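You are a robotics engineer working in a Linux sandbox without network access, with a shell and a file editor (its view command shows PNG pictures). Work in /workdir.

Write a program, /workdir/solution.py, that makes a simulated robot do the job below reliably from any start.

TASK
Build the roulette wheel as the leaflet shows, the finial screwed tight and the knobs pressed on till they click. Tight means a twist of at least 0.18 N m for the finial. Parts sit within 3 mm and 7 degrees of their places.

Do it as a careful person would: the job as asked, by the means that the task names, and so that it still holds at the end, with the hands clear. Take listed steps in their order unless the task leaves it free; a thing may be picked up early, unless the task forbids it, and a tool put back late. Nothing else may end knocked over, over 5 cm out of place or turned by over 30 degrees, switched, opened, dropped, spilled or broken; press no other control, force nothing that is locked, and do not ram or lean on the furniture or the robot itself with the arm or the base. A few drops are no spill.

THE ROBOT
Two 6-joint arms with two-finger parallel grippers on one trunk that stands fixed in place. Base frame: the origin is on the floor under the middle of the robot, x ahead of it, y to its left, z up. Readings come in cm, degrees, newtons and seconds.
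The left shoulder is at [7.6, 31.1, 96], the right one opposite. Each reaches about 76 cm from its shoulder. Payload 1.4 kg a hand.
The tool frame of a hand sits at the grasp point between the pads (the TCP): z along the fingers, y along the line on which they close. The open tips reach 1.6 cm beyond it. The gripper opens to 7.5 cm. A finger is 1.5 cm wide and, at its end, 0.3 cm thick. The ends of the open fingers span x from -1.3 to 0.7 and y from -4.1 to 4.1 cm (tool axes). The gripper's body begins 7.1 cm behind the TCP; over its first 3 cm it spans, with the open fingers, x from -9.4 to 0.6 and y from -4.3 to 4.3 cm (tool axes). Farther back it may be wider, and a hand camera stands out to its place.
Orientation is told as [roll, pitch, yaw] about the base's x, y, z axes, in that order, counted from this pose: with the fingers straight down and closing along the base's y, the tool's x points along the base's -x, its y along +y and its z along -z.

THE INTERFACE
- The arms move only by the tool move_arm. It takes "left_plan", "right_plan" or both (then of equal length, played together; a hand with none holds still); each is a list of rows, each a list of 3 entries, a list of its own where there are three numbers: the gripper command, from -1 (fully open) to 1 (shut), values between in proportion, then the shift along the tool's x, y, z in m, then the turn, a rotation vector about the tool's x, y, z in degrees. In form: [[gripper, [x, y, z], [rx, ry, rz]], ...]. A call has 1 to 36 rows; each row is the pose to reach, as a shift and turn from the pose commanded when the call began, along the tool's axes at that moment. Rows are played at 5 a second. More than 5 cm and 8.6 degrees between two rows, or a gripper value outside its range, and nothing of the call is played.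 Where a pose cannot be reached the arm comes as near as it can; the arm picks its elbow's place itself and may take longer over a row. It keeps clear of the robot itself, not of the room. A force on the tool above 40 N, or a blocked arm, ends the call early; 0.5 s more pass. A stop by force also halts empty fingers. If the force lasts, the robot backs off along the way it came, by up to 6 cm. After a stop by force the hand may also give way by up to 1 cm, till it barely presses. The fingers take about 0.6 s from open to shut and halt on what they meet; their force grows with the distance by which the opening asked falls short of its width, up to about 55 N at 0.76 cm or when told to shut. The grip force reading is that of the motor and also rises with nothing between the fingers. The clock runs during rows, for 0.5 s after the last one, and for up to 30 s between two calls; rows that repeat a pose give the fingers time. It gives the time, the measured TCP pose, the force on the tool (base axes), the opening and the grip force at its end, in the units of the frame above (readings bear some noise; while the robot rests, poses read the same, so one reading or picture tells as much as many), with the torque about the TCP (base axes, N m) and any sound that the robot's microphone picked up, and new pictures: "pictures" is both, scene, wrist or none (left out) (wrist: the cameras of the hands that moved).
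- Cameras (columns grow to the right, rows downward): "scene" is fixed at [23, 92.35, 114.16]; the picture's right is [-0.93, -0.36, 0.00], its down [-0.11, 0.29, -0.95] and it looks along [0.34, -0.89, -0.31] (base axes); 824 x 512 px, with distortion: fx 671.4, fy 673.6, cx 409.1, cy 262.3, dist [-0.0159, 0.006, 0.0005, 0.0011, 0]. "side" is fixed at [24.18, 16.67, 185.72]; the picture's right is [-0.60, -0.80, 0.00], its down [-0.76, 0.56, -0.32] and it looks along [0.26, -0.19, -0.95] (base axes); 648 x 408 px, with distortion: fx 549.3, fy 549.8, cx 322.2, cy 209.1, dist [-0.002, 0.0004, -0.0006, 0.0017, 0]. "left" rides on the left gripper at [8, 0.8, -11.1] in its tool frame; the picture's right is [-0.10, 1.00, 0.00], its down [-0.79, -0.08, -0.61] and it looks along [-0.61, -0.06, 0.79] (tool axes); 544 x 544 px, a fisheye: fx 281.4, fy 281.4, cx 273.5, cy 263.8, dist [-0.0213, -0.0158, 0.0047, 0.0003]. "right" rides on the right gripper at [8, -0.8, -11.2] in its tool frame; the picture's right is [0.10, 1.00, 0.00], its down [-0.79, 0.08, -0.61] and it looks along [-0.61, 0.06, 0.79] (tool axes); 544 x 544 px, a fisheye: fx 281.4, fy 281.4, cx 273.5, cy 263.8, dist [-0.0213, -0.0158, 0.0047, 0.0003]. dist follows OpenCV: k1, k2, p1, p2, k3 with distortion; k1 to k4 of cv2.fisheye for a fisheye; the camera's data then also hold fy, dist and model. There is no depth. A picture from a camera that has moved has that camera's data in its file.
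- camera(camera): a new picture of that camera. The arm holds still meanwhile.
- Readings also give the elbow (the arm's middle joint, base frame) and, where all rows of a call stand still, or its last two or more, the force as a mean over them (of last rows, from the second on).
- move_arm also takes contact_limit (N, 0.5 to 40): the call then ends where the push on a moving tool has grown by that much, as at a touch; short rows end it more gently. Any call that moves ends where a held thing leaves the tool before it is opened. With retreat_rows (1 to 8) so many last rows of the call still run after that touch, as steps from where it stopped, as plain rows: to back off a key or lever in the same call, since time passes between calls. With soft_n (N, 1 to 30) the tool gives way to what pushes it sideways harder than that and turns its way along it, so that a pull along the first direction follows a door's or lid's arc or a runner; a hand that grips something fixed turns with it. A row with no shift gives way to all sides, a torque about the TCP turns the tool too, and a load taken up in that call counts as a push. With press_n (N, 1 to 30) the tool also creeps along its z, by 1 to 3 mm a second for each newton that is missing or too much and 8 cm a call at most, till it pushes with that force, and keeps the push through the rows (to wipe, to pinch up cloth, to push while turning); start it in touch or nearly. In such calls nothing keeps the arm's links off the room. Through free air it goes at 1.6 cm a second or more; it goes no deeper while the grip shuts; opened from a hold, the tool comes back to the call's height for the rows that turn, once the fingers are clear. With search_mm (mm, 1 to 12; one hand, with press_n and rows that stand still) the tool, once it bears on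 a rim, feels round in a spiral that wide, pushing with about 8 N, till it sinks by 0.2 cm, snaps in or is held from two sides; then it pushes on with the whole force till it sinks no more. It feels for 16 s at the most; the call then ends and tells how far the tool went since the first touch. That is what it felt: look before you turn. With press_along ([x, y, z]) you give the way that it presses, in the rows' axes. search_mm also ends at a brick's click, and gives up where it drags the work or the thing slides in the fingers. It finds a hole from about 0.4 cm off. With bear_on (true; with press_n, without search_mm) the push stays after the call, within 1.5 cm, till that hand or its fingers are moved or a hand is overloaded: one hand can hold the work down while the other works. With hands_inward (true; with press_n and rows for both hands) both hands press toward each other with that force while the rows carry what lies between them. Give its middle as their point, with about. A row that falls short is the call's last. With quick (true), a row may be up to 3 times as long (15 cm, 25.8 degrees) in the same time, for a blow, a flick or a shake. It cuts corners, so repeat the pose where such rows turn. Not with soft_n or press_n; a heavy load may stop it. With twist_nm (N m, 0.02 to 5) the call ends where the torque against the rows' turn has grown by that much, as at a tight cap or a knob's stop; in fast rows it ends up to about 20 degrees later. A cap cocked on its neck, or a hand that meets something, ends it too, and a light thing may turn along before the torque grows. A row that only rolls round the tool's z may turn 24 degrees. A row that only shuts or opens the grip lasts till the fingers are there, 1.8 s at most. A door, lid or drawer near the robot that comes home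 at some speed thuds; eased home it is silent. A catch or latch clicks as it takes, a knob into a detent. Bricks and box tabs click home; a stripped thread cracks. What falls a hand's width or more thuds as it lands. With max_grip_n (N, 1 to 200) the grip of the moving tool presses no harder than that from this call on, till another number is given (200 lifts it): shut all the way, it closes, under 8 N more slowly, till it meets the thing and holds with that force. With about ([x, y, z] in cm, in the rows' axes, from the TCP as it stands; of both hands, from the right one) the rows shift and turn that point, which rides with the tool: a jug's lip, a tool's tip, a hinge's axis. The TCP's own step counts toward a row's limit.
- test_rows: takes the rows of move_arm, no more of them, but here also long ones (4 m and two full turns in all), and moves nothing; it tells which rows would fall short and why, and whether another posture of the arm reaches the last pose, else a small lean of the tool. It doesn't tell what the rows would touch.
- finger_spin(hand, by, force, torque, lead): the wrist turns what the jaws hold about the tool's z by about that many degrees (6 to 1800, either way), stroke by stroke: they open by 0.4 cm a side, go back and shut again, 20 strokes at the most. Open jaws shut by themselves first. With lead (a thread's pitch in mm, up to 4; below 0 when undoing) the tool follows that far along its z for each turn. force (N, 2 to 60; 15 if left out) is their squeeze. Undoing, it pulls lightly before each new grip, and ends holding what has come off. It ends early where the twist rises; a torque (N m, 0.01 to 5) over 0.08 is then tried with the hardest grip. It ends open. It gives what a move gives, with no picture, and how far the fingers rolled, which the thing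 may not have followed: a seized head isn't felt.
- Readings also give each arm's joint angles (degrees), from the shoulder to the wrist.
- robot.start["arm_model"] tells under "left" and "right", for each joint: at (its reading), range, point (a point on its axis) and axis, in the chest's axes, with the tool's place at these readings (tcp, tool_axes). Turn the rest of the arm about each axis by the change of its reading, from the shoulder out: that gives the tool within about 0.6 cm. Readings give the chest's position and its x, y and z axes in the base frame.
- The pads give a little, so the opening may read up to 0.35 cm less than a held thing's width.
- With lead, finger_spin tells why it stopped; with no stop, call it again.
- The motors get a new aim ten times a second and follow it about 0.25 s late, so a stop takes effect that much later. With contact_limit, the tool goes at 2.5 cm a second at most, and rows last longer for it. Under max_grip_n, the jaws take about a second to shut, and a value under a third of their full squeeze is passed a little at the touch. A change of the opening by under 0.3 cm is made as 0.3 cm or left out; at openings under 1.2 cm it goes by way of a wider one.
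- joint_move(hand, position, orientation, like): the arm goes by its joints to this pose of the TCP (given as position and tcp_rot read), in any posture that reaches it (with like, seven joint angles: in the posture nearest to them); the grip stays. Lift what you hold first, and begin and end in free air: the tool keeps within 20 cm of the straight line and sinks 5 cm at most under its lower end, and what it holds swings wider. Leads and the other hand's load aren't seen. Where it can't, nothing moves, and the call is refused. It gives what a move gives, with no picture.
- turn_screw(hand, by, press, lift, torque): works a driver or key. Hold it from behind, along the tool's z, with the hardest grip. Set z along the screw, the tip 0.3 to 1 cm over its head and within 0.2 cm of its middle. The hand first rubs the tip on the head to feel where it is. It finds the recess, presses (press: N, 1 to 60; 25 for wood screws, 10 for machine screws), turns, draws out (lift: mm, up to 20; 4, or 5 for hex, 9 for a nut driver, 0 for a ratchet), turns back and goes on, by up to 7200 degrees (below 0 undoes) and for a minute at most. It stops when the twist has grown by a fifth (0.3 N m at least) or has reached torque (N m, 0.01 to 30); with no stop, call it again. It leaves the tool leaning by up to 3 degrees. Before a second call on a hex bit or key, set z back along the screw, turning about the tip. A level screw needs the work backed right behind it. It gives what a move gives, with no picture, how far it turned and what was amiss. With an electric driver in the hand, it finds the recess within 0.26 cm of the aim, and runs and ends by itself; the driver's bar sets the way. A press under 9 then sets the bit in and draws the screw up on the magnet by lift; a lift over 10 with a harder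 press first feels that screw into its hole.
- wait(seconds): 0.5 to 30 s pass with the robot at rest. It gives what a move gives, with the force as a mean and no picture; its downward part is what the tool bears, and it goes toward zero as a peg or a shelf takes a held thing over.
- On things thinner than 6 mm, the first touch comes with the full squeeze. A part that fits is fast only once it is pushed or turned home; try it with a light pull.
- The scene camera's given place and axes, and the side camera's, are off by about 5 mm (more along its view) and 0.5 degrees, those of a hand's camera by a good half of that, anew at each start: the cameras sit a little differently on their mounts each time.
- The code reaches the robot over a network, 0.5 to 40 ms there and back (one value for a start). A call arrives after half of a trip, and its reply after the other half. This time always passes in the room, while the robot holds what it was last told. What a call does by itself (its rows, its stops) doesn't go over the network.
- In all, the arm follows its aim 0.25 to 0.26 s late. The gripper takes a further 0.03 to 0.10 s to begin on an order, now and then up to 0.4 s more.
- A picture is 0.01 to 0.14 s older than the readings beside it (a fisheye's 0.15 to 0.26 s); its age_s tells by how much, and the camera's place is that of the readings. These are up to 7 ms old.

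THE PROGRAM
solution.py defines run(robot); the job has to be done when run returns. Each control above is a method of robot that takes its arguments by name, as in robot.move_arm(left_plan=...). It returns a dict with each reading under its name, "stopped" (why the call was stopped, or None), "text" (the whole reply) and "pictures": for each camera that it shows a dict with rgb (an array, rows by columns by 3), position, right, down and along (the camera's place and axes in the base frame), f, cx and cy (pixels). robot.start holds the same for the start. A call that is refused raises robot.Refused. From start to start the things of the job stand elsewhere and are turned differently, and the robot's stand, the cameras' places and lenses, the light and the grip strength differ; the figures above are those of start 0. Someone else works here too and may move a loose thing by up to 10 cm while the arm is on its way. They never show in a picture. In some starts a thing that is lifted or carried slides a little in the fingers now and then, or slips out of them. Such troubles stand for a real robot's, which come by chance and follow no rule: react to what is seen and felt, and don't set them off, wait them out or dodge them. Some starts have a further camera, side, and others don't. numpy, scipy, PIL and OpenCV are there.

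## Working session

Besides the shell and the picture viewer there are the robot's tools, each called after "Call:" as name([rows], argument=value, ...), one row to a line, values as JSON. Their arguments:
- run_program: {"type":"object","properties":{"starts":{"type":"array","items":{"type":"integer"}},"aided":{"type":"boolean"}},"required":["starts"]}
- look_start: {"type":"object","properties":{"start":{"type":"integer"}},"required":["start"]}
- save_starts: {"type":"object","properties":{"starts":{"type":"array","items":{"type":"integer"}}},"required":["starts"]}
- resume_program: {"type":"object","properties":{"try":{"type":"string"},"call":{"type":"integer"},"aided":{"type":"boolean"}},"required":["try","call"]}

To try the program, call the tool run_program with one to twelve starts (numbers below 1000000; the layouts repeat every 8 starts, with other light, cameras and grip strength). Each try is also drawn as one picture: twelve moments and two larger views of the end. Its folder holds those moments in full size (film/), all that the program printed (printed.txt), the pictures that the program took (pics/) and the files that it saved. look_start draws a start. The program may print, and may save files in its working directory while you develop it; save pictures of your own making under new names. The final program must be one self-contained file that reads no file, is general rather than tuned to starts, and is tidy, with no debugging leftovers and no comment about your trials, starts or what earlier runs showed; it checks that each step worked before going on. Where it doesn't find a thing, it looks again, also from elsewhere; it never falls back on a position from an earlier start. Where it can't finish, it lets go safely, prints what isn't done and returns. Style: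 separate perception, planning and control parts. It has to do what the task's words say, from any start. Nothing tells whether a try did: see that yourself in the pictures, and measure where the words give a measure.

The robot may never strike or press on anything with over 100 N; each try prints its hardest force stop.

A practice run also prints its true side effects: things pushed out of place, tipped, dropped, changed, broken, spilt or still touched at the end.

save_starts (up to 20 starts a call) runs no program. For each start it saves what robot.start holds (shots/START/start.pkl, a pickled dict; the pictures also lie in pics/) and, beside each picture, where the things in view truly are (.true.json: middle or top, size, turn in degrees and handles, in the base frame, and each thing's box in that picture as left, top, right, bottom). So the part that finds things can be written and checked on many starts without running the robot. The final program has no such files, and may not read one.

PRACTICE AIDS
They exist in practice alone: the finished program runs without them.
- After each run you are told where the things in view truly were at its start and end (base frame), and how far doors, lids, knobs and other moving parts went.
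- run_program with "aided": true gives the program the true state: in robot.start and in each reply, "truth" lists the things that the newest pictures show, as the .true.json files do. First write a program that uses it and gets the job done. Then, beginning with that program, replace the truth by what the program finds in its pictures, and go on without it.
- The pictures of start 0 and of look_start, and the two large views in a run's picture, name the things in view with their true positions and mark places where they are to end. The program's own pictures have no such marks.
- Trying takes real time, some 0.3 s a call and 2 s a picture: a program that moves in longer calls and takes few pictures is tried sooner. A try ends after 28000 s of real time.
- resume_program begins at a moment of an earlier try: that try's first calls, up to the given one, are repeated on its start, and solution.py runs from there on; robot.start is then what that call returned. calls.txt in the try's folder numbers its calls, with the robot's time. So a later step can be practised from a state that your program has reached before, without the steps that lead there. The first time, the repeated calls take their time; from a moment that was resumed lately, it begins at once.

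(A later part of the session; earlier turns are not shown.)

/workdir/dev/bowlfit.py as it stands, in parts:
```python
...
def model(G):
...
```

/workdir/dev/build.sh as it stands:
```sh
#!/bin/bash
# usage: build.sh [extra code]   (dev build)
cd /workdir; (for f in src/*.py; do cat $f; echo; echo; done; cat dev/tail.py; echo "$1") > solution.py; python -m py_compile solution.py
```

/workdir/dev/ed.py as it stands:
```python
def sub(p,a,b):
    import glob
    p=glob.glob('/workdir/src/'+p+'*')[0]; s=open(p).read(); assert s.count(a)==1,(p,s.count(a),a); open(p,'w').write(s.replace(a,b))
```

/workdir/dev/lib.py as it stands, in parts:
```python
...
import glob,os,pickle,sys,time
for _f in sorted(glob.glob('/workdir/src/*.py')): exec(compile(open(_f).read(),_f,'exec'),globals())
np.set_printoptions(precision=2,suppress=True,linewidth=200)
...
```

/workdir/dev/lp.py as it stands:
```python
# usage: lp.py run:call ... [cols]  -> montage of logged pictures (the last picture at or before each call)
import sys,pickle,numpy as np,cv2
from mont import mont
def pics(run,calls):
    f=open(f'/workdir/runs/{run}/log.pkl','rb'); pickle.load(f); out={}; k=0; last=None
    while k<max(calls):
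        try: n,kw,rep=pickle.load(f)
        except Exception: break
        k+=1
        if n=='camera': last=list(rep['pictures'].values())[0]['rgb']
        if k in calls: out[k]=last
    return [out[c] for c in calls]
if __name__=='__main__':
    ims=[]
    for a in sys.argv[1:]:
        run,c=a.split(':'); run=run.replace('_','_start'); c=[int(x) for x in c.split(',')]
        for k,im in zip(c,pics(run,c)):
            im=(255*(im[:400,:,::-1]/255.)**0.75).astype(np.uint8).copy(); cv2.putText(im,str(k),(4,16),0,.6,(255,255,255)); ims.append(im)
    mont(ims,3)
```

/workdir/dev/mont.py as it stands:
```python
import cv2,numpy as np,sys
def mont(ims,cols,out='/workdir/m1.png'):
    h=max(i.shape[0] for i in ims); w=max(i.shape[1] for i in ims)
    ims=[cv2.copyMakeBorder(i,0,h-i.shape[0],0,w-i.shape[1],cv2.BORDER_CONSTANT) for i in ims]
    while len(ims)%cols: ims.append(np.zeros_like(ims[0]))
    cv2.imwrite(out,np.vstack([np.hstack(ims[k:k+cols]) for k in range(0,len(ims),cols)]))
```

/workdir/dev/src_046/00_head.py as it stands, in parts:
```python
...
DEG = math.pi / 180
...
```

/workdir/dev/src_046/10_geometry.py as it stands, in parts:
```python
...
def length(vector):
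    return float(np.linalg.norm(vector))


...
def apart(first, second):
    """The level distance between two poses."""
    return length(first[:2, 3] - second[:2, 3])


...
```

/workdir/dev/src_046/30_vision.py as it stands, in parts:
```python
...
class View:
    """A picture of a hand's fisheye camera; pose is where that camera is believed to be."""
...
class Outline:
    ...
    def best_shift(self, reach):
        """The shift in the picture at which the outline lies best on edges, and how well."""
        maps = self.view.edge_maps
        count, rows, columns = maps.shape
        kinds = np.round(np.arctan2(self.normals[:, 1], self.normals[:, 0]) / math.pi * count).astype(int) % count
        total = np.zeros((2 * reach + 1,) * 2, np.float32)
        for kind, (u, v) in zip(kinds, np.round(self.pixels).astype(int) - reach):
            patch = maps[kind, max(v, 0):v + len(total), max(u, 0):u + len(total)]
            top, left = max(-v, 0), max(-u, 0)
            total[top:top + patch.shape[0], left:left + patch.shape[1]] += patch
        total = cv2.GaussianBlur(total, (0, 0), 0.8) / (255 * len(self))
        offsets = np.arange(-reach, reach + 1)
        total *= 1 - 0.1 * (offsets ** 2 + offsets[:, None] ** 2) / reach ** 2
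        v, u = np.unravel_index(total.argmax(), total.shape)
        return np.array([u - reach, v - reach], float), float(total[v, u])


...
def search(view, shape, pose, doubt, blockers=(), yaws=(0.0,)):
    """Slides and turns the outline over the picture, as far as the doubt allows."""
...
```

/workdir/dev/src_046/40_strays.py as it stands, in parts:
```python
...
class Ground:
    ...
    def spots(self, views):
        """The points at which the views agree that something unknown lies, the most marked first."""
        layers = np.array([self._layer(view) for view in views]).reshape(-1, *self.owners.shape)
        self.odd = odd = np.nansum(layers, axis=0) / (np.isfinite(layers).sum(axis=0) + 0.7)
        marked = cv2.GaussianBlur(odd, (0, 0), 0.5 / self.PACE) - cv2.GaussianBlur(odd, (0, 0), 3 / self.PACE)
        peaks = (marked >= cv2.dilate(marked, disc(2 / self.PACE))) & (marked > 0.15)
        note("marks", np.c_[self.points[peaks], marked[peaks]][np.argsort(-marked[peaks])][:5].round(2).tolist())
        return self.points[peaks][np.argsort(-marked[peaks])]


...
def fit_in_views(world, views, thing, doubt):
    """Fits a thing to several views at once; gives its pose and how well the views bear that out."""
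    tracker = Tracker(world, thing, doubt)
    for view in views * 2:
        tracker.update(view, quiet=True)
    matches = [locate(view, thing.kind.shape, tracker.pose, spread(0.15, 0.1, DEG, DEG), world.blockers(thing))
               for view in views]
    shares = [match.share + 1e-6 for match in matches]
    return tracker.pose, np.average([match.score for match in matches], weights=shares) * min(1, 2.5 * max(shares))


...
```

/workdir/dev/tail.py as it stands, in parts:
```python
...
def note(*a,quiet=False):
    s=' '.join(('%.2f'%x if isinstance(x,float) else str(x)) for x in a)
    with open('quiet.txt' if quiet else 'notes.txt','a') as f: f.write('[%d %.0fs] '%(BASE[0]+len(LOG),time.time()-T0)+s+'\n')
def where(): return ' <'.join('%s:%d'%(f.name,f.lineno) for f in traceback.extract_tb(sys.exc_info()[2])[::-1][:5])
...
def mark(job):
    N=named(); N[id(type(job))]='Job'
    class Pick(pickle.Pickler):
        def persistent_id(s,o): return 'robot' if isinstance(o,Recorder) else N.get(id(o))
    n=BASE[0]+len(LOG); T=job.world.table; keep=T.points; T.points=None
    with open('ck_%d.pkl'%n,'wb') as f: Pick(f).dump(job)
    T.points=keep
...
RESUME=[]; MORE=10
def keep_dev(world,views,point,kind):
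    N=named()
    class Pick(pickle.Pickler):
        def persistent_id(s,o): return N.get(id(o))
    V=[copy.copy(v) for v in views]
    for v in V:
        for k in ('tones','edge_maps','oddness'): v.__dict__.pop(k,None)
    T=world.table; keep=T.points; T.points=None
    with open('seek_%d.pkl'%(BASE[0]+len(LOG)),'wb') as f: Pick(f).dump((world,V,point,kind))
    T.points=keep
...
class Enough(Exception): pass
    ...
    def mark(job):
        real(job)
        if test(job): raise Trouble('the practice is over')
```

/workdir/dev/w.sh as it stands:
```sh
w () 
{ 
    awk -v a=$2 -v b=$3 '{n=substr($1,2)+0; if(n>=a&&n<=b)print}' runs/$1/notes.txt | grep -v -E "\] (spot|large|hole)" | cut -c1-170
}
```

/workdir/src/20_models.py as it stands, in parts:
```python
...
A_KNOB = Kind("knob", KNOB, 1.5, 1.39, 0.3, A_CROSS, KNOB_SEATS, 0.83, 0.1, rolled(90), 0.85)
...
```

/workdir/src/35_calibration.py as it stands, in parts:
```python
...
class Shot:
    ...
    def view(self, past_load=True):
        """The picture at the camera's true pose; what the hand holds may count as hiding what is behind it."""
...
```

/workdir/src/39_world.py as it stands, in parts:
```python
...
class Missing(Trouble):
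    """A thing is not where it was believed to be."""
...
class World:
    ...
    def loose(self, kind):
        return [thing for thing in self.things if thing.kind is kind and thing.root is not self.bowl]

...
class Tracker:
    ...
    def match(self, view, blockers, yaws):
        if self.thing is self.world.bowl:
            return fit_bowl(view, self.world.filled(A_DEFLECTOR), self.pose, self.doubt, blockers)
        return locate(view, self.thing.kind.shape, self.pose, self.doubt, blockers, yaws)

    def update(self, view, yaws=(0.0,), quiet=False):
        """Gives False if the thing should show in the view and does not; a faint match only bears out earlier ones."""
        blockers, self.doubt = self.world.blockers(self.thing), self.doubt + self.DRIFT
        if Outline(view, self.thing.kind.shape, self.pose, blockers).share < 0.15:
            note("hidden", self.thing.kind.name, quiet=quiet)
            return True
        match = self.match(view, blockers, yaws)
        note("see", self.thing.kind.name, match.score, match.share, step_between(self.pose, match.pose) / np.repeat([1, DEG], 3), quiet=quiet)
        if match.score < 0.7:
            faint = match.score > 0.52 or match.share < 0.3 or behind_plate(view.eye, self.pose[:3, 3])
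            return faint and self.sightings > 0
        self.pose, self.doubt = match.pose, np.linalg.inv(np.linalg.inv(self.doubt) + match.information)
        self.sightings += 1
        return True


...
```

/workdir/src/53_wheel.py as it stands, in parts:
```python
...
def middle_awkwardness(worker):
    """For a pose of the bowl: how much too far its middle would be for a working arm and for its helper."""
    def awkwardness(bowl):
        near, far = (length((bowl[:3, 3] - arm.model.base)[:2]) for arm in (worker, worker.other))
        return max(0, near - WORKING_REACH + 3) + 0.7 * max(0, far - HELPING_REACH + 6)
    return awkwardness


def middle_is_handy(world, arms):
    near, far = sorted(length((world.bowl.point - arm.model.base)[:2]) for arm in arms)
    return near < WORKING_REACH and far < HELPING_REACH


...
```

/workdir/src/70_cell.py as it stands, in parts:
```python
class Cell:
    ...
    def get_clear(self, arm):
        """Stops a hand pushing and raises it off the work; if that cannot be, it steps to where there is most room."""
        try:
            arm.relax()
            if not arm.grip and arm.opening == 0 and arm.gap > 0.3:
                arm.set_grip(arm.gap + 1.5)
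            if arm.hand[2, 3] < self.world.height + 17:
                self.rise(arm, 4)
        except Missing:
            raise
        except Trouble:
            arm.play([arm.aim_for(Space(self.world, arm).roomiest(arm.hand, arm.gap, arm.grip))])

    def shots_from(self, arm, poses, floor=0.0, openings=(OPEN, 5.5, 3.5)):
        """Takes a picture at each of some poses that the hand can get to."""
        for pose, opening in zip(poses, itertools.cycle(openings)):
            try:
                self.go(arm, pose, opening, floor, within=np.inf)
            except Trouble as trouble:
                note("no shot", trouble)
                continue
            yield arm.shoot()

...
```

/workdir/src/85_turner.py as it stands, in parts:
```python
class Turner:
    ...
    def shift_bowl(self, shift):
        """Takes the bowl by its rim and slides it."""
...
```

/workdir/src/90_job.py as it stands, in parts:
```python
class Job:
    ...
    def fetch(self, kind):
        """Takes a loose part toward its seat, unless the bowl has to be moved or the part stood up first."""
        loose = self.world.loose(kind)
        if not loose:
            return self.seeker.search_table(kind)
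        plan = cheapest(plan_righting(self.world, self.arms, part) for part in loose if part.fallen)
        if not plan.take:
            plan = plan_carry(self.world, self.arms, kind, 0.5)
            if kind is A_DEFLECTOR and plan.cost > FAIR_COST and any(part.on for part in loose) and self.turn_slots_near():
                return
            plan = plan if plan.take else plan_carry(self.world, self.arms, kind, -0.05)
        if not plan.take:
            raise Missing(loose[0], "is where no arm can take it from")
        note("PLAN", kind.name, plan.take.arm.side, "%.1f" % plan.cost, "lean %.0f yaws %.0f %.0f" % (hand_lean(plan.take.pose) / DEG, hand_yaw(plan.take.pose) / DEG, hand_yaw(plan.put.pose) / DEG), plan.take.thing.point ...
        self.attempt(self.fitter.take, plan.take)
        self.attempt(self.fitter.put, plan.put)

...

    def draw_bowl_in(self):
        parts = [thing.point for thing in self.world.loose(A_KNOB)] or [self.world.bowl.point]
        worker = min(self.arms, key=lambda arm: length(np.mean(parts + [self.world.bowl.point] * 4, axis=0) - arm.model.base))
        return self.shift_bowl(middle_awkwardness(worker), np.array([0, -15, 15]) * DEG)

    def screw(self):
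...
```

```bash
cd /workdir; python - <<'E'
exec(open('/workdir/dev/ed.py').read())
sub('90','''        if not plan.take:
            raise Missing(loose[0], "is where no arm can take it from")
''','''        if not plan.take:
            return self.make_room(loose[0])
''')
sub('90','''    def draw_bowl_in(self):
        parts = [thing.point for thing in self.world.loose(A_KNOB)] or [self.world.bowl.point]
        worker = min(self.arms, key=lambda arm: length(np.mean(parts + [self.world.bowl.point] * 4, axis=0) - arm.model.base))
        return self.shift_bowl(middle_awkwardness(worker), np.array([0, -15, 15]) * DEG)
''','''    def worker(self):
        """The arm that is nearer to the bowl and to the knobs."""
        points = [knob.point for knob in self.world.loose(A_KNOB)] + [self.world.bowl.point] * 4
        return min(self.arms, key=lambda arm: length(np.mean(points, axis=0) - arm.model.base))

    def draw_bowl_in(self):
        return self.shift_bowl(middle_awkwardness(self.worker()), np.array([0, -15, 15]) * DEG)

    def make_room(self, part):
        """Slides the bowl away from a part that cannot be taken as it lies close beside it."""
        beside = 15 < apart(part.pose, self.world.bowl.pose) < 24
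        if not (beside and self.shift_bowl(crowding(part, self.worker()), np.array([0, -15, 15]) * DEG)):
            raise Missing(part, "is where no arm can take it from")
''')
sub('53','''def middle_is_handy(''','''def crowding(part, worker):
    """For a pose of the bowl: how much too near it would be to a part, or too far for the arms."""
    return lambda bowl: max(0, 25 - apart(part.pose, bowl)) + 0.5 * middle_awkwardness(worker)(bowl)


def middle_is_handy(''')
sub('70','''            except Trouble as trouble:
                note("no shot", trouble)
''','''            except Trouble:
                note("no shot", sys.exc_info()[1])
''')
E
cat > dev/final.py <<'E'
"""builds the final file (no dev hooks) at the given path"""
import glob,re,sys,ast
parts=[open(f).read().strip('\n') for f in sorted(glob.glob('/workdir/src/*.py'))]
s='\n\n\n'.join(parts)+'\n'
s='\n'.join(l for l in s.split('\n') if not re.match(r'\s*(note|mark|keep_dev)\(',l))
s=s.replace(', quiet=False','').replace(', quiet=True','').replace('self.odd = odd =','odd =')
tree=ast.parse(s)
for w in ('note(','mark(','keep_dev','quiet','sys.','where()'):
    for l in s.split('\n'):
        if re.search(r'(?<![\w.])'+re.escape(w),l): print('LEFT',l)
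print('long lines:',sum(len(l)>120 for l in s.split('\n')),'of',s.count('\n'))
names=[n.id for n in ast.walk(tree) if isinstance(n,ast.Name) and isinstance(n.ctx,ast.Load)]+[n.attr for n in ast.walk(tree) if isinstance(n,ast.Attribute) and isinstance(n.ctx,ast.Load)]
defs=[n.name for n in ast.walk(tree) if isinstance(n,(ast.FunctionDef,ast.ClassDef))]+[a.asname or a.name for n in ast.walk(tree) if isinstance(n,(ast.Import,ast.ImportFrom)) for a in n.names]+[n.id for n in ast.walk(tree) if isinstance(n,ast.Name) and isinstance(n.ctx,ast.Store)]+[n.attr for n in ast.walk(tree) if isinstance(n,ast.Attribute) and isinstance(n.ctx,ast.Store)]
print('unused:',sorted({d for d in defs if d not in names and not d.startswith('_')}))
for f in ast.walk(tree):
    if isinstance(f,ast.FunctionDef):
        st={n.id for n in ast.walk(f) if isinstance(n,ast.Name) and isinstance(n.ctx,ast.Store)}|{a.arg for a in f.args.args}; ld={n.id for n in ast.walk(f) if isinstance(n,ast.Name) and isinstance(n.ctx,ast.Load)}
        if st-ld-{'_','self'}: print('unused in',f.name,st-ld-{'_','self'})
open(sys.argv[1],'w').write(s)
E
python dev/final.py /tmp/final.py; grep -n "note(\"no shot" -B2 -A2 src/70_cell.py; python -m pyflakes --version 2>&1 | head -1; python -m black --version 2>&1 | head -1
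```

```text
long lines: 25 of 2966
unused: []
unused in edges {'eye'}
unused in edges {'eye'}
unused in best_shift {'columns', 'rows'}
48-                self.go(arm, pose, opening, floor, within=np.inf)
49-            except Trouble:
50:                note("no shot", sys.exc_info()[1])
51-                continue
52-            yield arm.shoot()
python3.13: No module named pyflakes
python3.13: No module named black
```

```bash
cd /workdir; sed -i 's/        count, rows, columns = maps.shape\n//' src/30_vision.py; python - <<'E'
exec(open('/workdir/dev/ed.py').read())
sub('30','''        maps = self.view.edge_maps
        count, rows, columns = maps.shape
''','''        maps, count = self.view.edge_maps, View.ORIENTATIONS
''')
E
dev/build.sh; df -h /workdir | tail -1; du -sh runs
```

```text
/dev/vda        252G   14G   68G  17% /
11G	runs
```

Call:
run_program(starts=[148,149,150,151,152,153,154,155])

```text
start 148: the program ran to its end; ended at 1988 s after 852 calls; force stops 0; side effects: none; picture: runs/051_start148/film.png
truly, at the start (base frame, cm): roulette bowl middle [45.7, 2.4, 76.8], turned -46.0 degrees; ball bearing middle [22.5, 9.0, 74.5], turned -54.0 degrees; roulette rotor middle [72.7, -15.3, 79.0], turned -39.0 degrees; turret middle [26.4, 15.0, 75.7], turned -63.0 degrees; handle cross middle [33.6, 23.0, 74.7], turned 0.0 degrees; ball deflector middle [50.3, -26.1, 76.0], turned -41.0 degrees; ball deflector middle [53.8, -29.1, 76.0], turned -41.0 degrees; ball deflector middle [57.3, -32.1, 76.0], turned -41.0 degrees; ball deflector middle [60.7, -35.1, 76.0], turned -41.0 degrees; ball deflector middle [53.6, -22.3, 76.0], turned -41.0 degrees; ball deflector middle [57.0, -25.3, 76.0], turned -41.0 degrees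; ball deflector middle [60.5, -28.3, 76.0], turned -41.0 degrees; ball deflector middle [64.0, -31.3, 76.0], turned -41.0 degrees; finial middle [18.4, 5.9, 75.7], turned -54.0 degrees; handle knob middle [18.1, 15.0, 74.9], turned -52.0 degrees; handle knob middle [24.1, 35.5, 74.9], turned -17.0 degrees
truly, at the end (base frame, cm): roulette bowl middle [43.5, -5.8, 76.8], turned 7.0 degrees; ball bearing middle [43.5, -5.7, 75.5], turned -105.0 degrees; roulette rotor middle [43.5, -5.8, 81.0], turned 20.0 degrees; turret middle [43.5, -5.7, 82.1], turned -67.0 degrees; handle cross middle [43.5, -5.7, 84.5], turned 34.0 degrees; ball deflector middle [52.3, -12.6, 78.0], turned 142.0 degrees; ball deflector middle [44.9, -16.8, 78.0], turned 7.0 degrees; ball deflector middle [34.7, 1.1, 78.0], turned 143.0 degrees; ball deflector middle [50.3, 3.1, 78.0], turned 53.0 degrees; ball deflector middle [36.6, -14.5, 78.0], turned 52.0 degrees; ball deflector middle [54.5, -4.4, 78.0], turned 97.0 degrees; ball deflector middle [32.4, -7.2, 78.0], turned 96.0 degrees; ball deflector middle [42.1, 5.3, 78.0], turned 7.0 degrees; finial middle [43.5, -5.8, 86.7], turned 55.0 degrees; handle knob middle [39.6, -8.2, 85.3], turned 28.0 degrees; handle knob middle [47.3, -3.1, 85.3], turned 20.0 degrees
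The wheel is built.

start 149: the program ran to its end; ended at 1543 s after 699 calls; force stops 0; side effects: none; picture: runs/051_start149/film.png
truly, at the start (base frame, cm): roulette bowl middle [32.8, -30.3, 76.8], turned -91.0 degrees; ball bearing middle [24.6, -5.4, 74.5], turned -119.0 degrees; roulette rotor middle [43.0, -58.8, 79.0], turned -90.0 degrees; turret middle [29.2, -11.8, 75.7], turned -83.0 degrees; handle cross middle [45.7, -6.5, 74.7], turned -51.0 degrees; ball deflector middle [24.5, -50.3, 76.0], turned -104.0 degrees; ball deflector middle [23.3, -54.7, 76.0], turned -104.0 degrees; ball deflector middle [22.2, -59.2, 76.0], turned -104.0 degrees; ball deflector middle [21.0, -63.6, 76.0], turned -104.0 degrees; ball deflector middle [29.3, -51.5, 76.0], turned -104.0 degrees; ball deflector middle [28.2, -56.0, 76.0], turned -104.0 degrees; ball deflector middle [27.0, -60.4, 76.0], turned -104.0 degrees; ball deflector middle [25.9, -64.9, 76.0], turned -104.0 degrees; finial middle [19.9, -11.7, 75.7], turned -106.0 degrees; handle knob middle [30.9, -2.9, 74.9], turned -66.0 degrees; handle knob middle [17.0, -5.1, 74.9], turned -126.0 degrees
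truly, at the end (base frame, cm): roulette bowl middle [32.7, -32.2, 76.8], turned -146.0 degrees; ball bearing middle [32.7, -32.2, 75.5], turned -57.0 degrees; roulette rotor middle [32.7, -32.2, 81.0], turned 108.0 degrees; turret middle [32.6, -32.1, 82.1], turned 36.0 degrees; handle cross middle [32.6, -32.2, 84.5], turned 112.0 degrees; ball deflector middle [23.5, -38.4, 78.0], turned -56.0 degrees; ball deflector middle [43.7, -34.3, 78.0], turned -11.0 degrees; ball deflector middle [34.9, -21.2, 78.0], turned -101.0 degrees; ball deflector middle [38.9, -41.4, 78.0], turned 34.0 degrees; ball deflector middle [26.5, -22.9, 78.0], turned 34.0 degrees; ball deflector middle [42.0, -25.9, 78.0], turned -56.0 degrees; ball deflector middle [30.6, -43.1, 78.0], turned -101.0 degrees; ball deflector middle [21.8, -30.0, 78.0], turned -11.0 degrees; finial middle [32.7, -32.2, 86.7], turned 42.0 degrees; handle knob middle [28.4, -33.9, 85.3], turned -122.0 degrees; handle knob middle [36.9, -30.4, 85.3], turned -75.0 degrees
The wheel is built.

start 150: the program ran to its end; ended at 2055 s after 875 calls; force stops 0; side effects: none; picture: runs/051_start150/film.png
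truly, at the start (base frame, cm): roulette bowl middle [47.5, 4.5, 76.8], turned -43.0 degrees; ball bearing middle [22.4, 11.8, 74.5], turned -20.0 degrees; roulette rotor middle [71.6, -14.8, 79.0], turned -51.0 degrees; turret middle [27.0, 14.7, 75.7], turned -44.0 degrees; handle cross middle [34.8, 28.4, 74.7], turned 2.0 degrees; ball deflector middle [51.2, -22.8, 76.0], turned -54.0 degrees; ball deflector middle [53.9, -26.5, 76.0], turned -54.0 degrees; ball deflector middle [56.7, -30.2, 76.0], turned -54.0 degrees; ball deflector middle [59.4, -33.9, 76.0], turned -54.0 degrees; ball deflector middle [55.2, -19.9, 76.0], turned -54.0 degrees; ball deflector middle [58.0, -23.6, 76.0], turned -54.0 degrees; ball deflector middle [60.7, -27.3, 76.0], turned -54.0 degrees; ball deflector middle [63.4, -31.0, 76.0], turned -54.0 degrees; finial middle [20.5, 2.8, 75.7], turned -9.0 degrees; handle knob middle [18.2, 20.9, 74.9], turned -31.0 degrees; handle knob middle [19.8, 16.8, 74.9], turned -56.0 degrees
truly, at the end (base frame, cm): roulette bowl middle [44.2, -4.1, 76.8], turned 9.0 degrees; ball bearing middle [44.2, -4.0, 75.5], turned -83.0 degrees; roulette rotor middle [44.2, -4.0, 81.0], turned 95.0 degrees; turret middle [44.1, -4.1, 82.1], turned 68.0 degrees; handle cross middle [44.1, -4.0, 84.5], turned 125.0 degrees; ball deflector middle [33.2, -5.9, 78.0], turned 98.0 degrees; ball deflector middle [46.0, -15.1, 78.0], turned 9.0 degrees; ball deflector middle [55.2, -2.3, 78.0], turned 98.0 degrees; ball deflector middle [35.2, 2.4, 78.0], turned 144.0 degrees; ball deflector middle [53.3, -10.6, 78.0], turned 144.0 degrees; ball deflector middle [37.7, -13.1, 78.0], turned 54.0 degrees; ball deflector middle [42.5, 6.9, 78.0], turned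 9.0 degrees; ball deflector middle [50.8, 5.0, 78.0], turned 54.0 degrees; finial middle [44.2, -4.0, 86.7], turned 20.0 degrees; handle knob middle [46.8, -7.8, 85.3], turned -29.0 degrees; handle knob middle [40.4, -6.7, 85.3], turned -22.0 degrees
The wheel is built.

start 151: the program ran to its end; ended at 1464 s after 670 calls; force stops 0; side effects: none; picture: runs/051_start151/film.png
truly, at the start (base frame, cm): roulette bowl middle [33.8, -30.9, 76.8], turned -92.0 degrees; ball bearing middle [18.9, -9.2, 74.5], turned -76.0 degrees; roulette rotor middle [43.0, -59.0, 79.0], turned -83.0 degrees; turret middle [29.5, -7.8, 75.7], turned -116.0 degrees; handle cross middle [40.0, -7.5, 74.7], turned -45.0 degrees; ball deflector middle [19.8, -52.5, 76.0], turned -80.0 degrees; ball deflector middle [20.6, -57.0, 76.0], turned -80.0 degrees; ball deflector middle [21.4, -61.5, 76.0], turned -80.0 degrees; ball deflector middle [22.2, -66.0, 76.0], turned -80.0 degrees; ball deflector middle [24.8, -51.6, 76.0], turned -80.0 degrees; ball deflector middle [25.6, -56.1, 76.0], turned -80.0 degrees; ball deflector middle [26.4, -60.7, 76.0], turned -80.0 degrees; ball deflector middle [27.1, -65.2, 76.0], turned -80.0 degrees; finial middle [18.4, -1.0, 75.7], turned -115.0 degrees; handle knob middle [26.7, -3.2, 74.9], turned -78.0 degrees; handle knob middle [32.1, 7.7, 74.9], turned -60.0 degrees
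truly, at the end (base frame, cm): roulette bowl middle [33.4, -31.8, 76.8], turned -129.0 degrees; ball bearing middle [33.4, -31.8, 75.5], turned -53.0 degrees; roulette rotor middle [33.4, -31.8, 81.0], turned 120.0 degrees; turret middle [33.4, -31.9, 82.1], turned 4.0 degrees; handle cross middle [33.4, -31.9, 84.5], turned 117.0 degrees; ball deflector middle [24.7, -24.8, 78.0], turned 51.0 degrees; ball deflector middle [22.3, -33.0, 78.0], turned 6.0 degrees; ball deflector middle [32.2, -20.7, 78.0], turned -84.0 degrees; ball deflector middle [42.0, -38.8, 78.0], turned 51.0 degrees; ball deflector middle [40.4, -23.2, 78.0], turned -39.0 degrees; ball deflector middle [26.3, -40.5, 78.0], turned -39.0 degrees; ball deflector middle [34.6, -42.9, 78.0], turned -84.0 degrees; ball deflector middle [44.4, -30.7, 78.0], turned 6.0 degrees; finial middle [33.4, -31.8, 86.7], turned 24.0 degrees; handle knob middle [29.3, -34.0, 85.3], turned -157.0 degrees; handle knob middle [37.5, -29.8, 85.3], turned -116.0 degrees
The wheel is built.

start 152: the program ran to its end; ended at 2126 s after 967 calls; force stops 0; side effects: none; picture: runs/051_start152/film.png
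truly, at the start (base frame, cm): roulette bowl middle [59.9, 4.3, 76.8], turned -91.0 degrees; ball bearing middle [49.1, 28.5, 74.5], turned -85.0 degrees; roulette rotor middle [67.3, -22.5, 79.0], turned -92.0 degrees; turret middle [42.5, 28.5, 75.7], turned -119.0 degrees; handle cross middle [65.0, 27.5, 74.7], turned -45.0 degrees; ball deflector middle [48.8, -19.2, 76.0], turned -89.0 degrees; ball deflector middle [48.9, -23.8, 76.0], turned -89.0 degrees; ball deflector middle [48.9, -28.4, 76.0], turned -89.0 degrees; ball deflector middle [49.0, -33.0, 76.0], turned -89.0 degrees; ball deflector middle [53.8, -19.2, 76.0], turned -89.0 degrees; ball deflector middle [53.9, -23.8, 76.0], turned -89.0 degrees; ball deflector middle [53.9, -28.4, 76.0], turned -89.0 degrees; ball deflector middle [54.0, -33.0, 76.0], turned -89.0 degrees; finial middle [46.6, 34.2, 75.7], turned -92.0 degrees; handle knob middle [55.1, 36.3, 74.9], turned -79.0 degrees; handle knob middle [56.8, 44.1, 74.9], turned -95.0 degrees
truly, at the end (base frame, cm): roulette bowl middle [50.8, 7.0, 76.8], turned 9.0 degrees; ball bearing middle [50.8, 7.0, 75.5], turned 103.0 degrees; roulette rotor middle [50.9, 7.0, 81.0], turned -102.0 degrees; turret middle [50.9, 7.1, 82.1], turned 173.0 degrees; handle cross middle [50.9, 7.0, 84.5], turned -117.0 degrees; ball deflector middle [61.9, 8.7, 78.0], turned -81.0 degrees; ball deflector middle [59.9, 0.5, 78.0], turned -36.0 degrees; ball deflector middle [41.8, 13.5, 78.0], turned 144.0 degrees; ball deflector middle [39.8, 5.3, 78.0], turned 100.0 degrees; ball deflector middle [52.6, -4.0, 78.0], turned 9.0 degrees; ball deflector middle [57.4, 16.0, 78.0], turned -125.0 degrees; ball deflector middle [49.0, 18.0, 78.0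], turned 8.0 degrees; ball deflector middle [44.3, -2.0, 78.0], turned 54.0 degrees; finial middle [50.9, 7.0, 86.7], turned 172.0 degrees; handle knob middle [55.0, 4.9, 85.3], turned 67.0 degrees; handle knob middle [53.0, 11.1, 85.3], turned 117.0 degrees
Stopped, as the knob is where no arm can take it from. Not done: knob.

start 153: the program ran to its end; ended at 1839 s after 790 calls; force stops 0; side effects: none; picture: runs/051_start153/film.png
truly, at the start (base frame, cm): roulette bowl middle [47.4, 4.2, 76.8], turned -45.0 degrees; ball bearing middle [17.7, 12.0, 74.5], turned -66.0 degrees; roulette rotor middle [71.6, -11.0, 79.0], turned -41.0 degrees; turret middle [27.6, 14.7, 75.7], turned -43.0 degrees; handle cross middle [33.5, 22.9, 74.7], turned -23.0 degrees; ball deflector middle [53.6, -22.8, 76.0], turned -48.0 degrees; ball deflector middle [56.7, -26.2, 76.0], turned -48.0 degrees; ball deflector middle [59.8, -29.6, 76.0], turned -48.0 degrees; ball deflector middle [62.8, -33.0, 76.0], turned -48.0 degrees; ball deflector middle [57.3, -19.4, 76.0], turned -48.0 degrees; ball deflector middle [60.4, -22.9, 76.0], turned -48.0 degrees; ball deflector middle [63.5, -26.3, 76.0], turned -48.0 degrees; ball deflector middle [66.6, -29.7, 76.0], turned -48.0 degrees; finial middle [23.7, 7.0, 75.7], turned -18.0 degrees; handle knob middle [17.4, 20.2, 74.9], turned -43.0 degrees; handle knob middle [20.9, 18.1, 74.9], turned -16.0 degrees
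truly, at the end (base frame, cm): roulette bowl middle [42.7, -4.0, 76.8], turned 9.0 degrees; ball bearing middle [42.7, -4.0, 75.5], turned -175.0 degrees; roulette rotor middle [42.7, -4.0, 81.0], turned 14.0 degrees; turret middle [42.6, -4.0, 82.1], turned -36.0 degrees; handle cross middle [42.7, -3.9, 84.5], turned -55.0 degrees; ball deflector middle [44.3, -15.0, 78.0], turned 9.0 degrees; ball deflector middle [53.7, -2.4, 78.0], turned 99.0 degrees; ball deflector middle [33.7, 2.6, 78.0], turned 144.0 degrees; ball deflector middle [49.3, 5.0, 78.0], turned 54.0 degrees; ball deflector middle [51.6, -10.7, 78.0], turned 143.0 degrees; ball deflector middle [36.1, -13.0, 78.0], turned 54.0 degrees; ball deflector middle [31.7, -5.7, 78.0], turned 97.0 degrees; ball deflector middle [41.0, 7.1, 78.0], turned 9.0 degrees; finial middle [42.7, -4.0, 86.7], turned -62.0 degrees; handle knob middle [38.9, -6.6, 85.3], turned -12.0 degrees; handle knob middle [40.0, -0.2, 85.3], turned -136.0 degrees
The wheel is built.

start 154: the program ran to its end; ended at 1545 s after 700 calls; force stops 0; side effects: none; picture: runs/051_start154/film.png
truly, at the start (base frame, cm): roulette bowl middle [34.1, -30.6, 76.8], turned -91.0 degrees; ball bearing middle [17.6, -7.4, 74.5], turned -86.0 degrees; roulette rotor middle [42.3, -59.8, 79.0], turned -89.0 degrees; turret middle [28.1, -7.8, 75.7], turned -94.0 degrees; handle cross middle [43.6, -6.9, 74.7], turned -18.0 degrees; ball deflector middle [22.8, -51.2, 76.0], turned -100.0 degrees; ball deflector middle [22.0, -55.7, 76.0], turned -100.0 degrees; ball deflector middle [21.2, -60.3, 76.0], turned -100.0 degrees; ball deflector middle [20.4, -64.8, 76.0], turned -100.0 degrees; ball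 deflector middle [27.7, -52.1, 76.0], turned -100.0 degrees; ball deflector middle [26.9, -56.6, 76.0], turned -100.0 degrees; ball deflector middle [26.1, -61.1, 76.0], turned -100.0 degrees; ball deflector middle [25.3, -65.7, 76.0], turned -100.0 degrees; finial middle [18.2, 0.9, 75.7], turned -86.0 degrees; handle knob middle [26.8, -12.2, 74.9], turned -75.0 degrees; handle knob middle [40.9, 8.2, 74.9], turned -94.0 degrees
truly, at the end (base frame, cm): roulette bowl middle [34.1, -30.6, 76.8], turned -91.0 degrees; ball bearing middle [34.2, -30.6, 75.5], turned 74.0 degrees; roulette rotor middle [34.2, -30.6, 81.0], turned 82.0 degrees; turret middle [34.2, -30.6, 82.1], turned 5.0 degrees; handle cross middle [34.1, -30.6, 84.5], turned 84.0 degrees; ball deflector middle [41.9, -38.6, 78.0], turned -46.0 degrees; ball deflector middle [26.4, -22.6, 78.0], turned -46.0 degrees; ball deflector middle [45.3, -30.8, 78.0], turned -92.0 degrees; ball deflector middle [23.0, -30.4, 78.0], turned 89.0 degrees; ball deflector middle [34.4, -19.5, 78.0], turned -1.0 degrees; ball deflector middle [33.9, -41.7, 78.0], turned -1.0 degrees; ball deflector middle [42.2, -22.9, 78.0], turned 44.0 degrees; ball deflector middle [26.1, -38.3, 78.0], turned 43.0 degrees; finial middle [34.2, -30.6, 86.7], turned 32.0 degrees; handle knob middle [38.7, -31.0, 85.3], turned -133.0 degrees; handle knob middle [34.6, -26.0, 85.3], turned -135.0 degrees
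The wheel is built.

start 155: the program ran to its end; ended at 1423 s after 654 calls; force stops 0; side effects: none; picture: runs/051_start155/film.png
truly, at the start (base frame, cm): roulette bowl middle [33.0, -30.8, 76.8], turned -89.0 degrees; ball bearing middle [22.3, -5.6, 74.5], turned -118.0 degrees; roulette rotor middle [42.9, -61.1, 79.0], turned -94.0 degrees; turret middle [29.3, -6.4, 75.7], turned -73.0 degrees; handle cross middle [42.5, -4.9, 74.7], turned -10.0 degrees; ball deflector middle [20.3, -52.5, 76.0], turned -84.0 degrees; ball deflector middle [20.8, -57.1, 76.0], turned -84.0 degrees; ball deflector middle [21.2, -61.7, 76.0], turned -84.0 degrees; ball deflector middle [21.7, -66.3, 76.0], turned -84.0 degrees; ball deflector middle [25.3, -52.0, 76.0], turned -84.0 degrees; ball deflector middle [25.7, -56.6, 76.0], turned -84.0 degrees; ball deflector middle [26.2, -61.2, 76.0], turned -84.0 degrees; ball deflector middle [26.6, -65.8, 76.0], turned -84.0 degrees; finial middle [21.7, 2.2, 75.7], turned -79.0 degrees; handle knob middle [33.5, -3.7, 74.9], turned -86.0 degrees; handle knob middle [40.5, 9.4, 74.9], turned -102.0 degrees
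truly, at the end (base frame, cm): roulette bowl middle [33.2, -29.9, 76.8], turned -130.0 degrees; ball bearing middle [33.2, -29.9, 75.5], turned -66.0 degrees; roulette rotor middle [33.1, -30.0, 81.0], turned 103.0 degrees; turret middle [33.2, -30.0, 82.1], turned 40.0 degrees; handle cross middle [33.1, -29.9, 84.5], turned 111.0 degrees; ball deflector middle [34.1, -41.0, 78.0], turned -85.0 degrees; ball deflector middle [32.2, -18.8, 78.0], turned -85.0 degrees; ball deflector middle [22.1, -30.9, 78.0], turned 5.0 degrees; ball deflector middle [41.7, -37.1, 78.0], turned -130.0 degrees; ball deflector middle [24.6, -22.8, 78.0], turned 50.0 degrees; ball deflector middle [40.4, -21.4, 78.0], turned -40.0 degrees; ball deflector middle [26.0, -38.4, 78.0], turned -40.0 degrees; ball deflector middle [44.3, -29.0, 78.0], turned 5.0 degrees; finial middle [33.1, -30.0, 86.7], turned 28.0 degrees; handle knob middle [28.8, -31.6, 85.3], turned -133.0 degrees; handle knob middle [34.8, -34.2, 85.3], turned -158.0 degrees
The wheel is built.
```

```bash
cd /workdir; cat > dev/tr.sh <<'E'
#!/bin/bash
# usage: tr.sh RUNPREFIX [n]
for r in /workdir/runs/$1_*; do echo "== ${r##*/}"; grep -E "TROUBLE|STOPPED|SHORT|REFUSED|SLID|no shot|END|Traceback|DROP|twists" $r/notes.txt | sed -E 's/ [0-9]+s\]/]/; s/ <.*//' | cut -c1-130 | head -${2:-8}; done
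E
chmod +x dev/tr.sh; dev/tr.sh 051; . dev/w.sh; grep -n -m3 "TROUBLE" runs/051_start152/notes.txt
```

```text
== 051_start148
[393] SLID 0.87 0.81 [ 0.23 -0.01  0.01 -0.52  0.78 -0.09]
[403] TROUBLE the finial does not seem to sit in its seat confirm:2655
[444] TROUBLE the finial is where no arm can take it from make_room:2930
[651] twists 0.03 [0.   0.1  0.12 0.13 0.24 0.23 0.24 0.22 0.33 0.35]
[852] END
== 051_start149
[279] SLID 0.92 0.89 [ 0.21  0.01 -0.01 -0.71 -1.12  0.05]
[318] TROUBLE the turret is not where it was look:2482
[555] twists 0.05 [0.   0.09 0.13 0.13 0.14 0.18 0.22 0.22 0.25 0.26 0.24]
[699] END
== 051_start150
[381] STOPPED move_arm stopped in row 7 (right hand): the held thing left the tool; the commanded pose is now the measured one
[381] TROUBLE the turret slipped out of the fingers play:2224
[438] TROUBLE the cross is not where it was look:2482
[487] SLID 0.84 0.71 [0.19 0.03 0.41 0.48 1.29 0.49]
[673] twists 0.04 [0.   0.09 0.07 0.17 0.17 0.2  0.24 0.24 0.29 0.24 0.22]
[875] END
== 051_start151
[540] twists 0.04 [0.   0.07 0.1  0.17 0.17 0.2  0.24 0.27 0.24 0.27 0.2 ]
[670] END
== 051_start152
[558] twists 0.05 [0.   0.08 0.12 0.14 0.21 0.22 0.31 0.38]
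[706] TROUBLE the knob is not where it was look:2482
[732] TROUBLE the knob is where no arm can take it from make_room:2930
[758] TROUBLE the knob is where no arm can take it from make_room:2930
[784] TROUBLE the knob is where no arm can take it from make_room:2930
[810] TROUBLE the knob is where no arm can take it from make_room:2930
[836] TROUBLE the knob is where no arm can take it from make_room:2930
[862] TROUBLE the knob is where no arm can take it from make_room:2930
== 051_start153
[558] twists 0.05 [0.   0.09 0.12 0.16 0.21 0.23 0.3  0.33]
[710] TROUBLE the knob is not where it was look:2482
[754] SLID 0.98 0.73 [ 0.52 -0.01  0.32  0.21  0.47  0.08]
[790] END
== 051_start154
[312] TROUBLE the turret is not where it was look:2482
[556] twists 0.04 [0.   0.09 0.09 0.12 0.18 0.18 0.17 0.17 0.23 0.22 0.24]
[571] twists 0.04 [0.   0.22 0.24 0.26 0.3  0.24 0.26 0.3  0.28 0.3  0.26]
[577] SHORT left hand out of reach, approached as far as the arm can: row 2 (row 2: the arm would meet the other arm; short by 0.9
[577] TROUBLE the left arm was stopped: out of reach play:2226
[580] SHORT left hand out of reach, approached as far as the arm can: row 1 (row 1: the arm would meet the other arm; short by 0.8
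[700] END
== 051_start155
[524] twists 0.04 [0.   0.01 0.1  0.1  0.18 0.18 0.24 0.18 0.21 0.24 0.3 ]
[654] END
333:[706 1255s] TROUBLE the knob is not where it was look:2482 <approach:2503 <take:2515 <attempt:2889 <fetch:2883
337:[732 1292s] TROUBLE the knob is where no arm can take it from make_room:2930 <fetch:2881 <advance:2867 <build:2849
341:[758 1331s] TROUBLE the knob is where no arm can take it from make_room:2930 <fetch:2881 <advance:2867 <build:2849
```

```bash
cd /workdir; . dev/w.sh; w 051_start152 700 735; grep stock runs/051_start152/notes.txt | head -3 | cut -c1-260; w 051_start148 385 480 | cut -c1-200; ls runs/051_start152/film; cd dev; python lp.py 051_152:706,722,726 051_148:393,403,412
```

```text
[703 1249s] cross [0.82 0.75 0.78 0.73] [ 0.12 -0.17 -0.01 -0.28  0.13  0.52]
[703 1250s] PLAN knob left 6.9 lean 45 yaws 7 14 [70.51 37.66] [46.   40.   74.27]
[706 1255s] see knob 0.51 1.00 [ 1.97 -1.03  0.73  0.03  0.02 -0.  ]
[706 1255s] TROUBLE the knob is not where it was look:2482 <approach:2503 <take:2515 <attempt:2889 <fetch:2883
[720 1272s] marks [[77.01, 34.66, 74.27, 0.56]]
[729 1285s] stray knob [77.01 34.66 74.27] [76.22 34.62 73.97] [-0.01  0.02  1.  ] [0.94 0.94 0.93 0.93 0.71 0.76 0.74 0.65]
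[732 1291s] cross [0.82 0.75 0.75 0.73] [-0.03 -0.01 -0.01 -0.16  0.14 -0.  ]
[732 1292s] TROUBLE the knob is where no arm can take it from make_room:2930 <fetch:2881 <advance:2867 <build:2849
[33 82s] stock [('rot', 66.2, -23.4), ('tra', 50.5, -26.5), ('cro', 64.6, 26.5), ('scr', 82.9, 15.3), ('tur', 42.5, 27.7), ('fin', 46.5, 33.3), ('bea', 48.9, 27.7), ('kno', 69.5, 38.1), ('kno', 56.8, 43.1), ('kno', 54.8, 35.2), ('kno', 47.5, 37.7)]
[71 193s] stock [('rot', 66.5, -23.9), ('tra', 50.8, -27.2), ('cro', 65.3, 26.0), ('scr', 83.0, 14.4), ('tur', 43.1, 27.5), ('fin', 47.2, 33.1), ('bea', 49.5, 27.4), ('kno', 57.5, 42.6), ('kno', 70.5, 37.7), ('kno', 55.6, 34.9), ('kno', 48.5, 37.4)]
[385 710s] hidden finial
[387 711s] hidden finial
[388 712s] closed finial 2.48 [-0.   -0.13 -0.11]
[393 720s] held 0.87 0.81 [ 0.23 -0.01  0.01 -0.52  0.78 -0.09]
[393 720s] SLID 0.87 0.81 [ 0.23 -0.01  0.01 -0.52  0.78 -0.09]
[393 720s] see rotor 0.90 0.61 [ 0.01 -0.06 -0.05 -0.14  0.58 -0.01]
[395 723s] held 0.90 0.81 [-0.03  0.02  0.08 -0.25  0.1  -0.04]
[395 723s] see rotor 0.89 0.60 [ 0.02  0.02 -0.02  0.13 -0.09 -0.03]
[398 729s] entered finial 0.27 [0.19 0.07] 5
[403 736s] see rotor 0.88 0.66 [-0.04  0.02 -0.   -0.14  0.14  0.01]
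[403 736s] confirm finial 0.52 1.00 [-0.08 -0.01 -0.02 -2.82 -4.91  0.04]
[403 736s] TROUBLE the finial does not seem to sit in its seat confirm:2655 <seat:2595 <put:2552 <attempt:2889 <fetch:2884
[414 750s] home finial 0.52 [0. 0. 0. 0. 0. 0.]
[414 754s] stray finial [43.54 -5.19 86.06] [42.67 -4.96 87.36] [ 0.97 -0.26  0.  ] [0.51 0.52 0.52 0.55 0.5  0.53 0.57 0.49]
[426 773s] marks [[51.04, -7.44, 77.76, 0.51], [48.04, -1.19, 77.86, 0.45], [39.04, -18.94, 80.06, 0.37], [37.79, -8.94, 77.86, 0.33], [56.79, -2.69, 79.36, 0.27]]
[435 792s] stray finial [51.04 -7.44 77.76] [51.04 -6.54 79.06] [ 0. -1.  0.] [0.55 0.57 0.56 0.57 0.57 0.56 0.61 0.59]
[444 809s] stray finial [48.04 -1.19 77.86] [47.78 -1.41 77.94] [0.16 0.1  0.98] [0.88 0.88 0.87 0.87 0.6  0.67 0.6  0.59]
[444 809s] TROUBLE the finial is where no arm can take it from make_room:2930 <fetch:2881 <advance:2867 <build:2849
[458 826s] marks [[48.28, -0.91, 77.86, 0.45], [39.03, -10.16, 77.86, 0.38], [50.03, -6.91, 77.86, 0.38], [36.78, -18.41, 79.96, 0.36], [37.28, -2.66, 77.86, 0.32]]
[467 844s] stray finial [48.28 -0.91 77.86] [47.87 -1.43 77.93] [0.11 0.09 0.99] [0.85 0.86 0.85 0.86 0.7  0.6  0.65 0.63]
[467 845s] PLAN finial right 0.5 lean 12 yaws 38 61 [47.87 -1.43] [28.   10.   74.35]
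[470 848s] see finial 0.86 0.72 [ 0.05 -0.03 -0.36 -1.35  3.29 -0.26]
[472 850s] see finial 0.82 0.35 [-0.03  0.02  0.06  0.26 -0.16 -0.11]
[474 852s] hidden finial
[475 853s] closed finial 2.45 [ 0.02 -0.05  0.04]
[477 856s] held 0.70 0.73 [ 0.05  0.01 -0.03 -0.24  0.46  0.09]
[480 862s] held 0.90 0.72 [-0.04  0.01  0.04 -0.52 -0.72  0.18]
00_0s.png
01_45s.png
02_113s.png
03_198s.png
04_322s.png
05_500s.png
06_777s.png
07_959s.png
08_1185s.png
09_1466s.png
10_1804s.png
11_2126s.png
```

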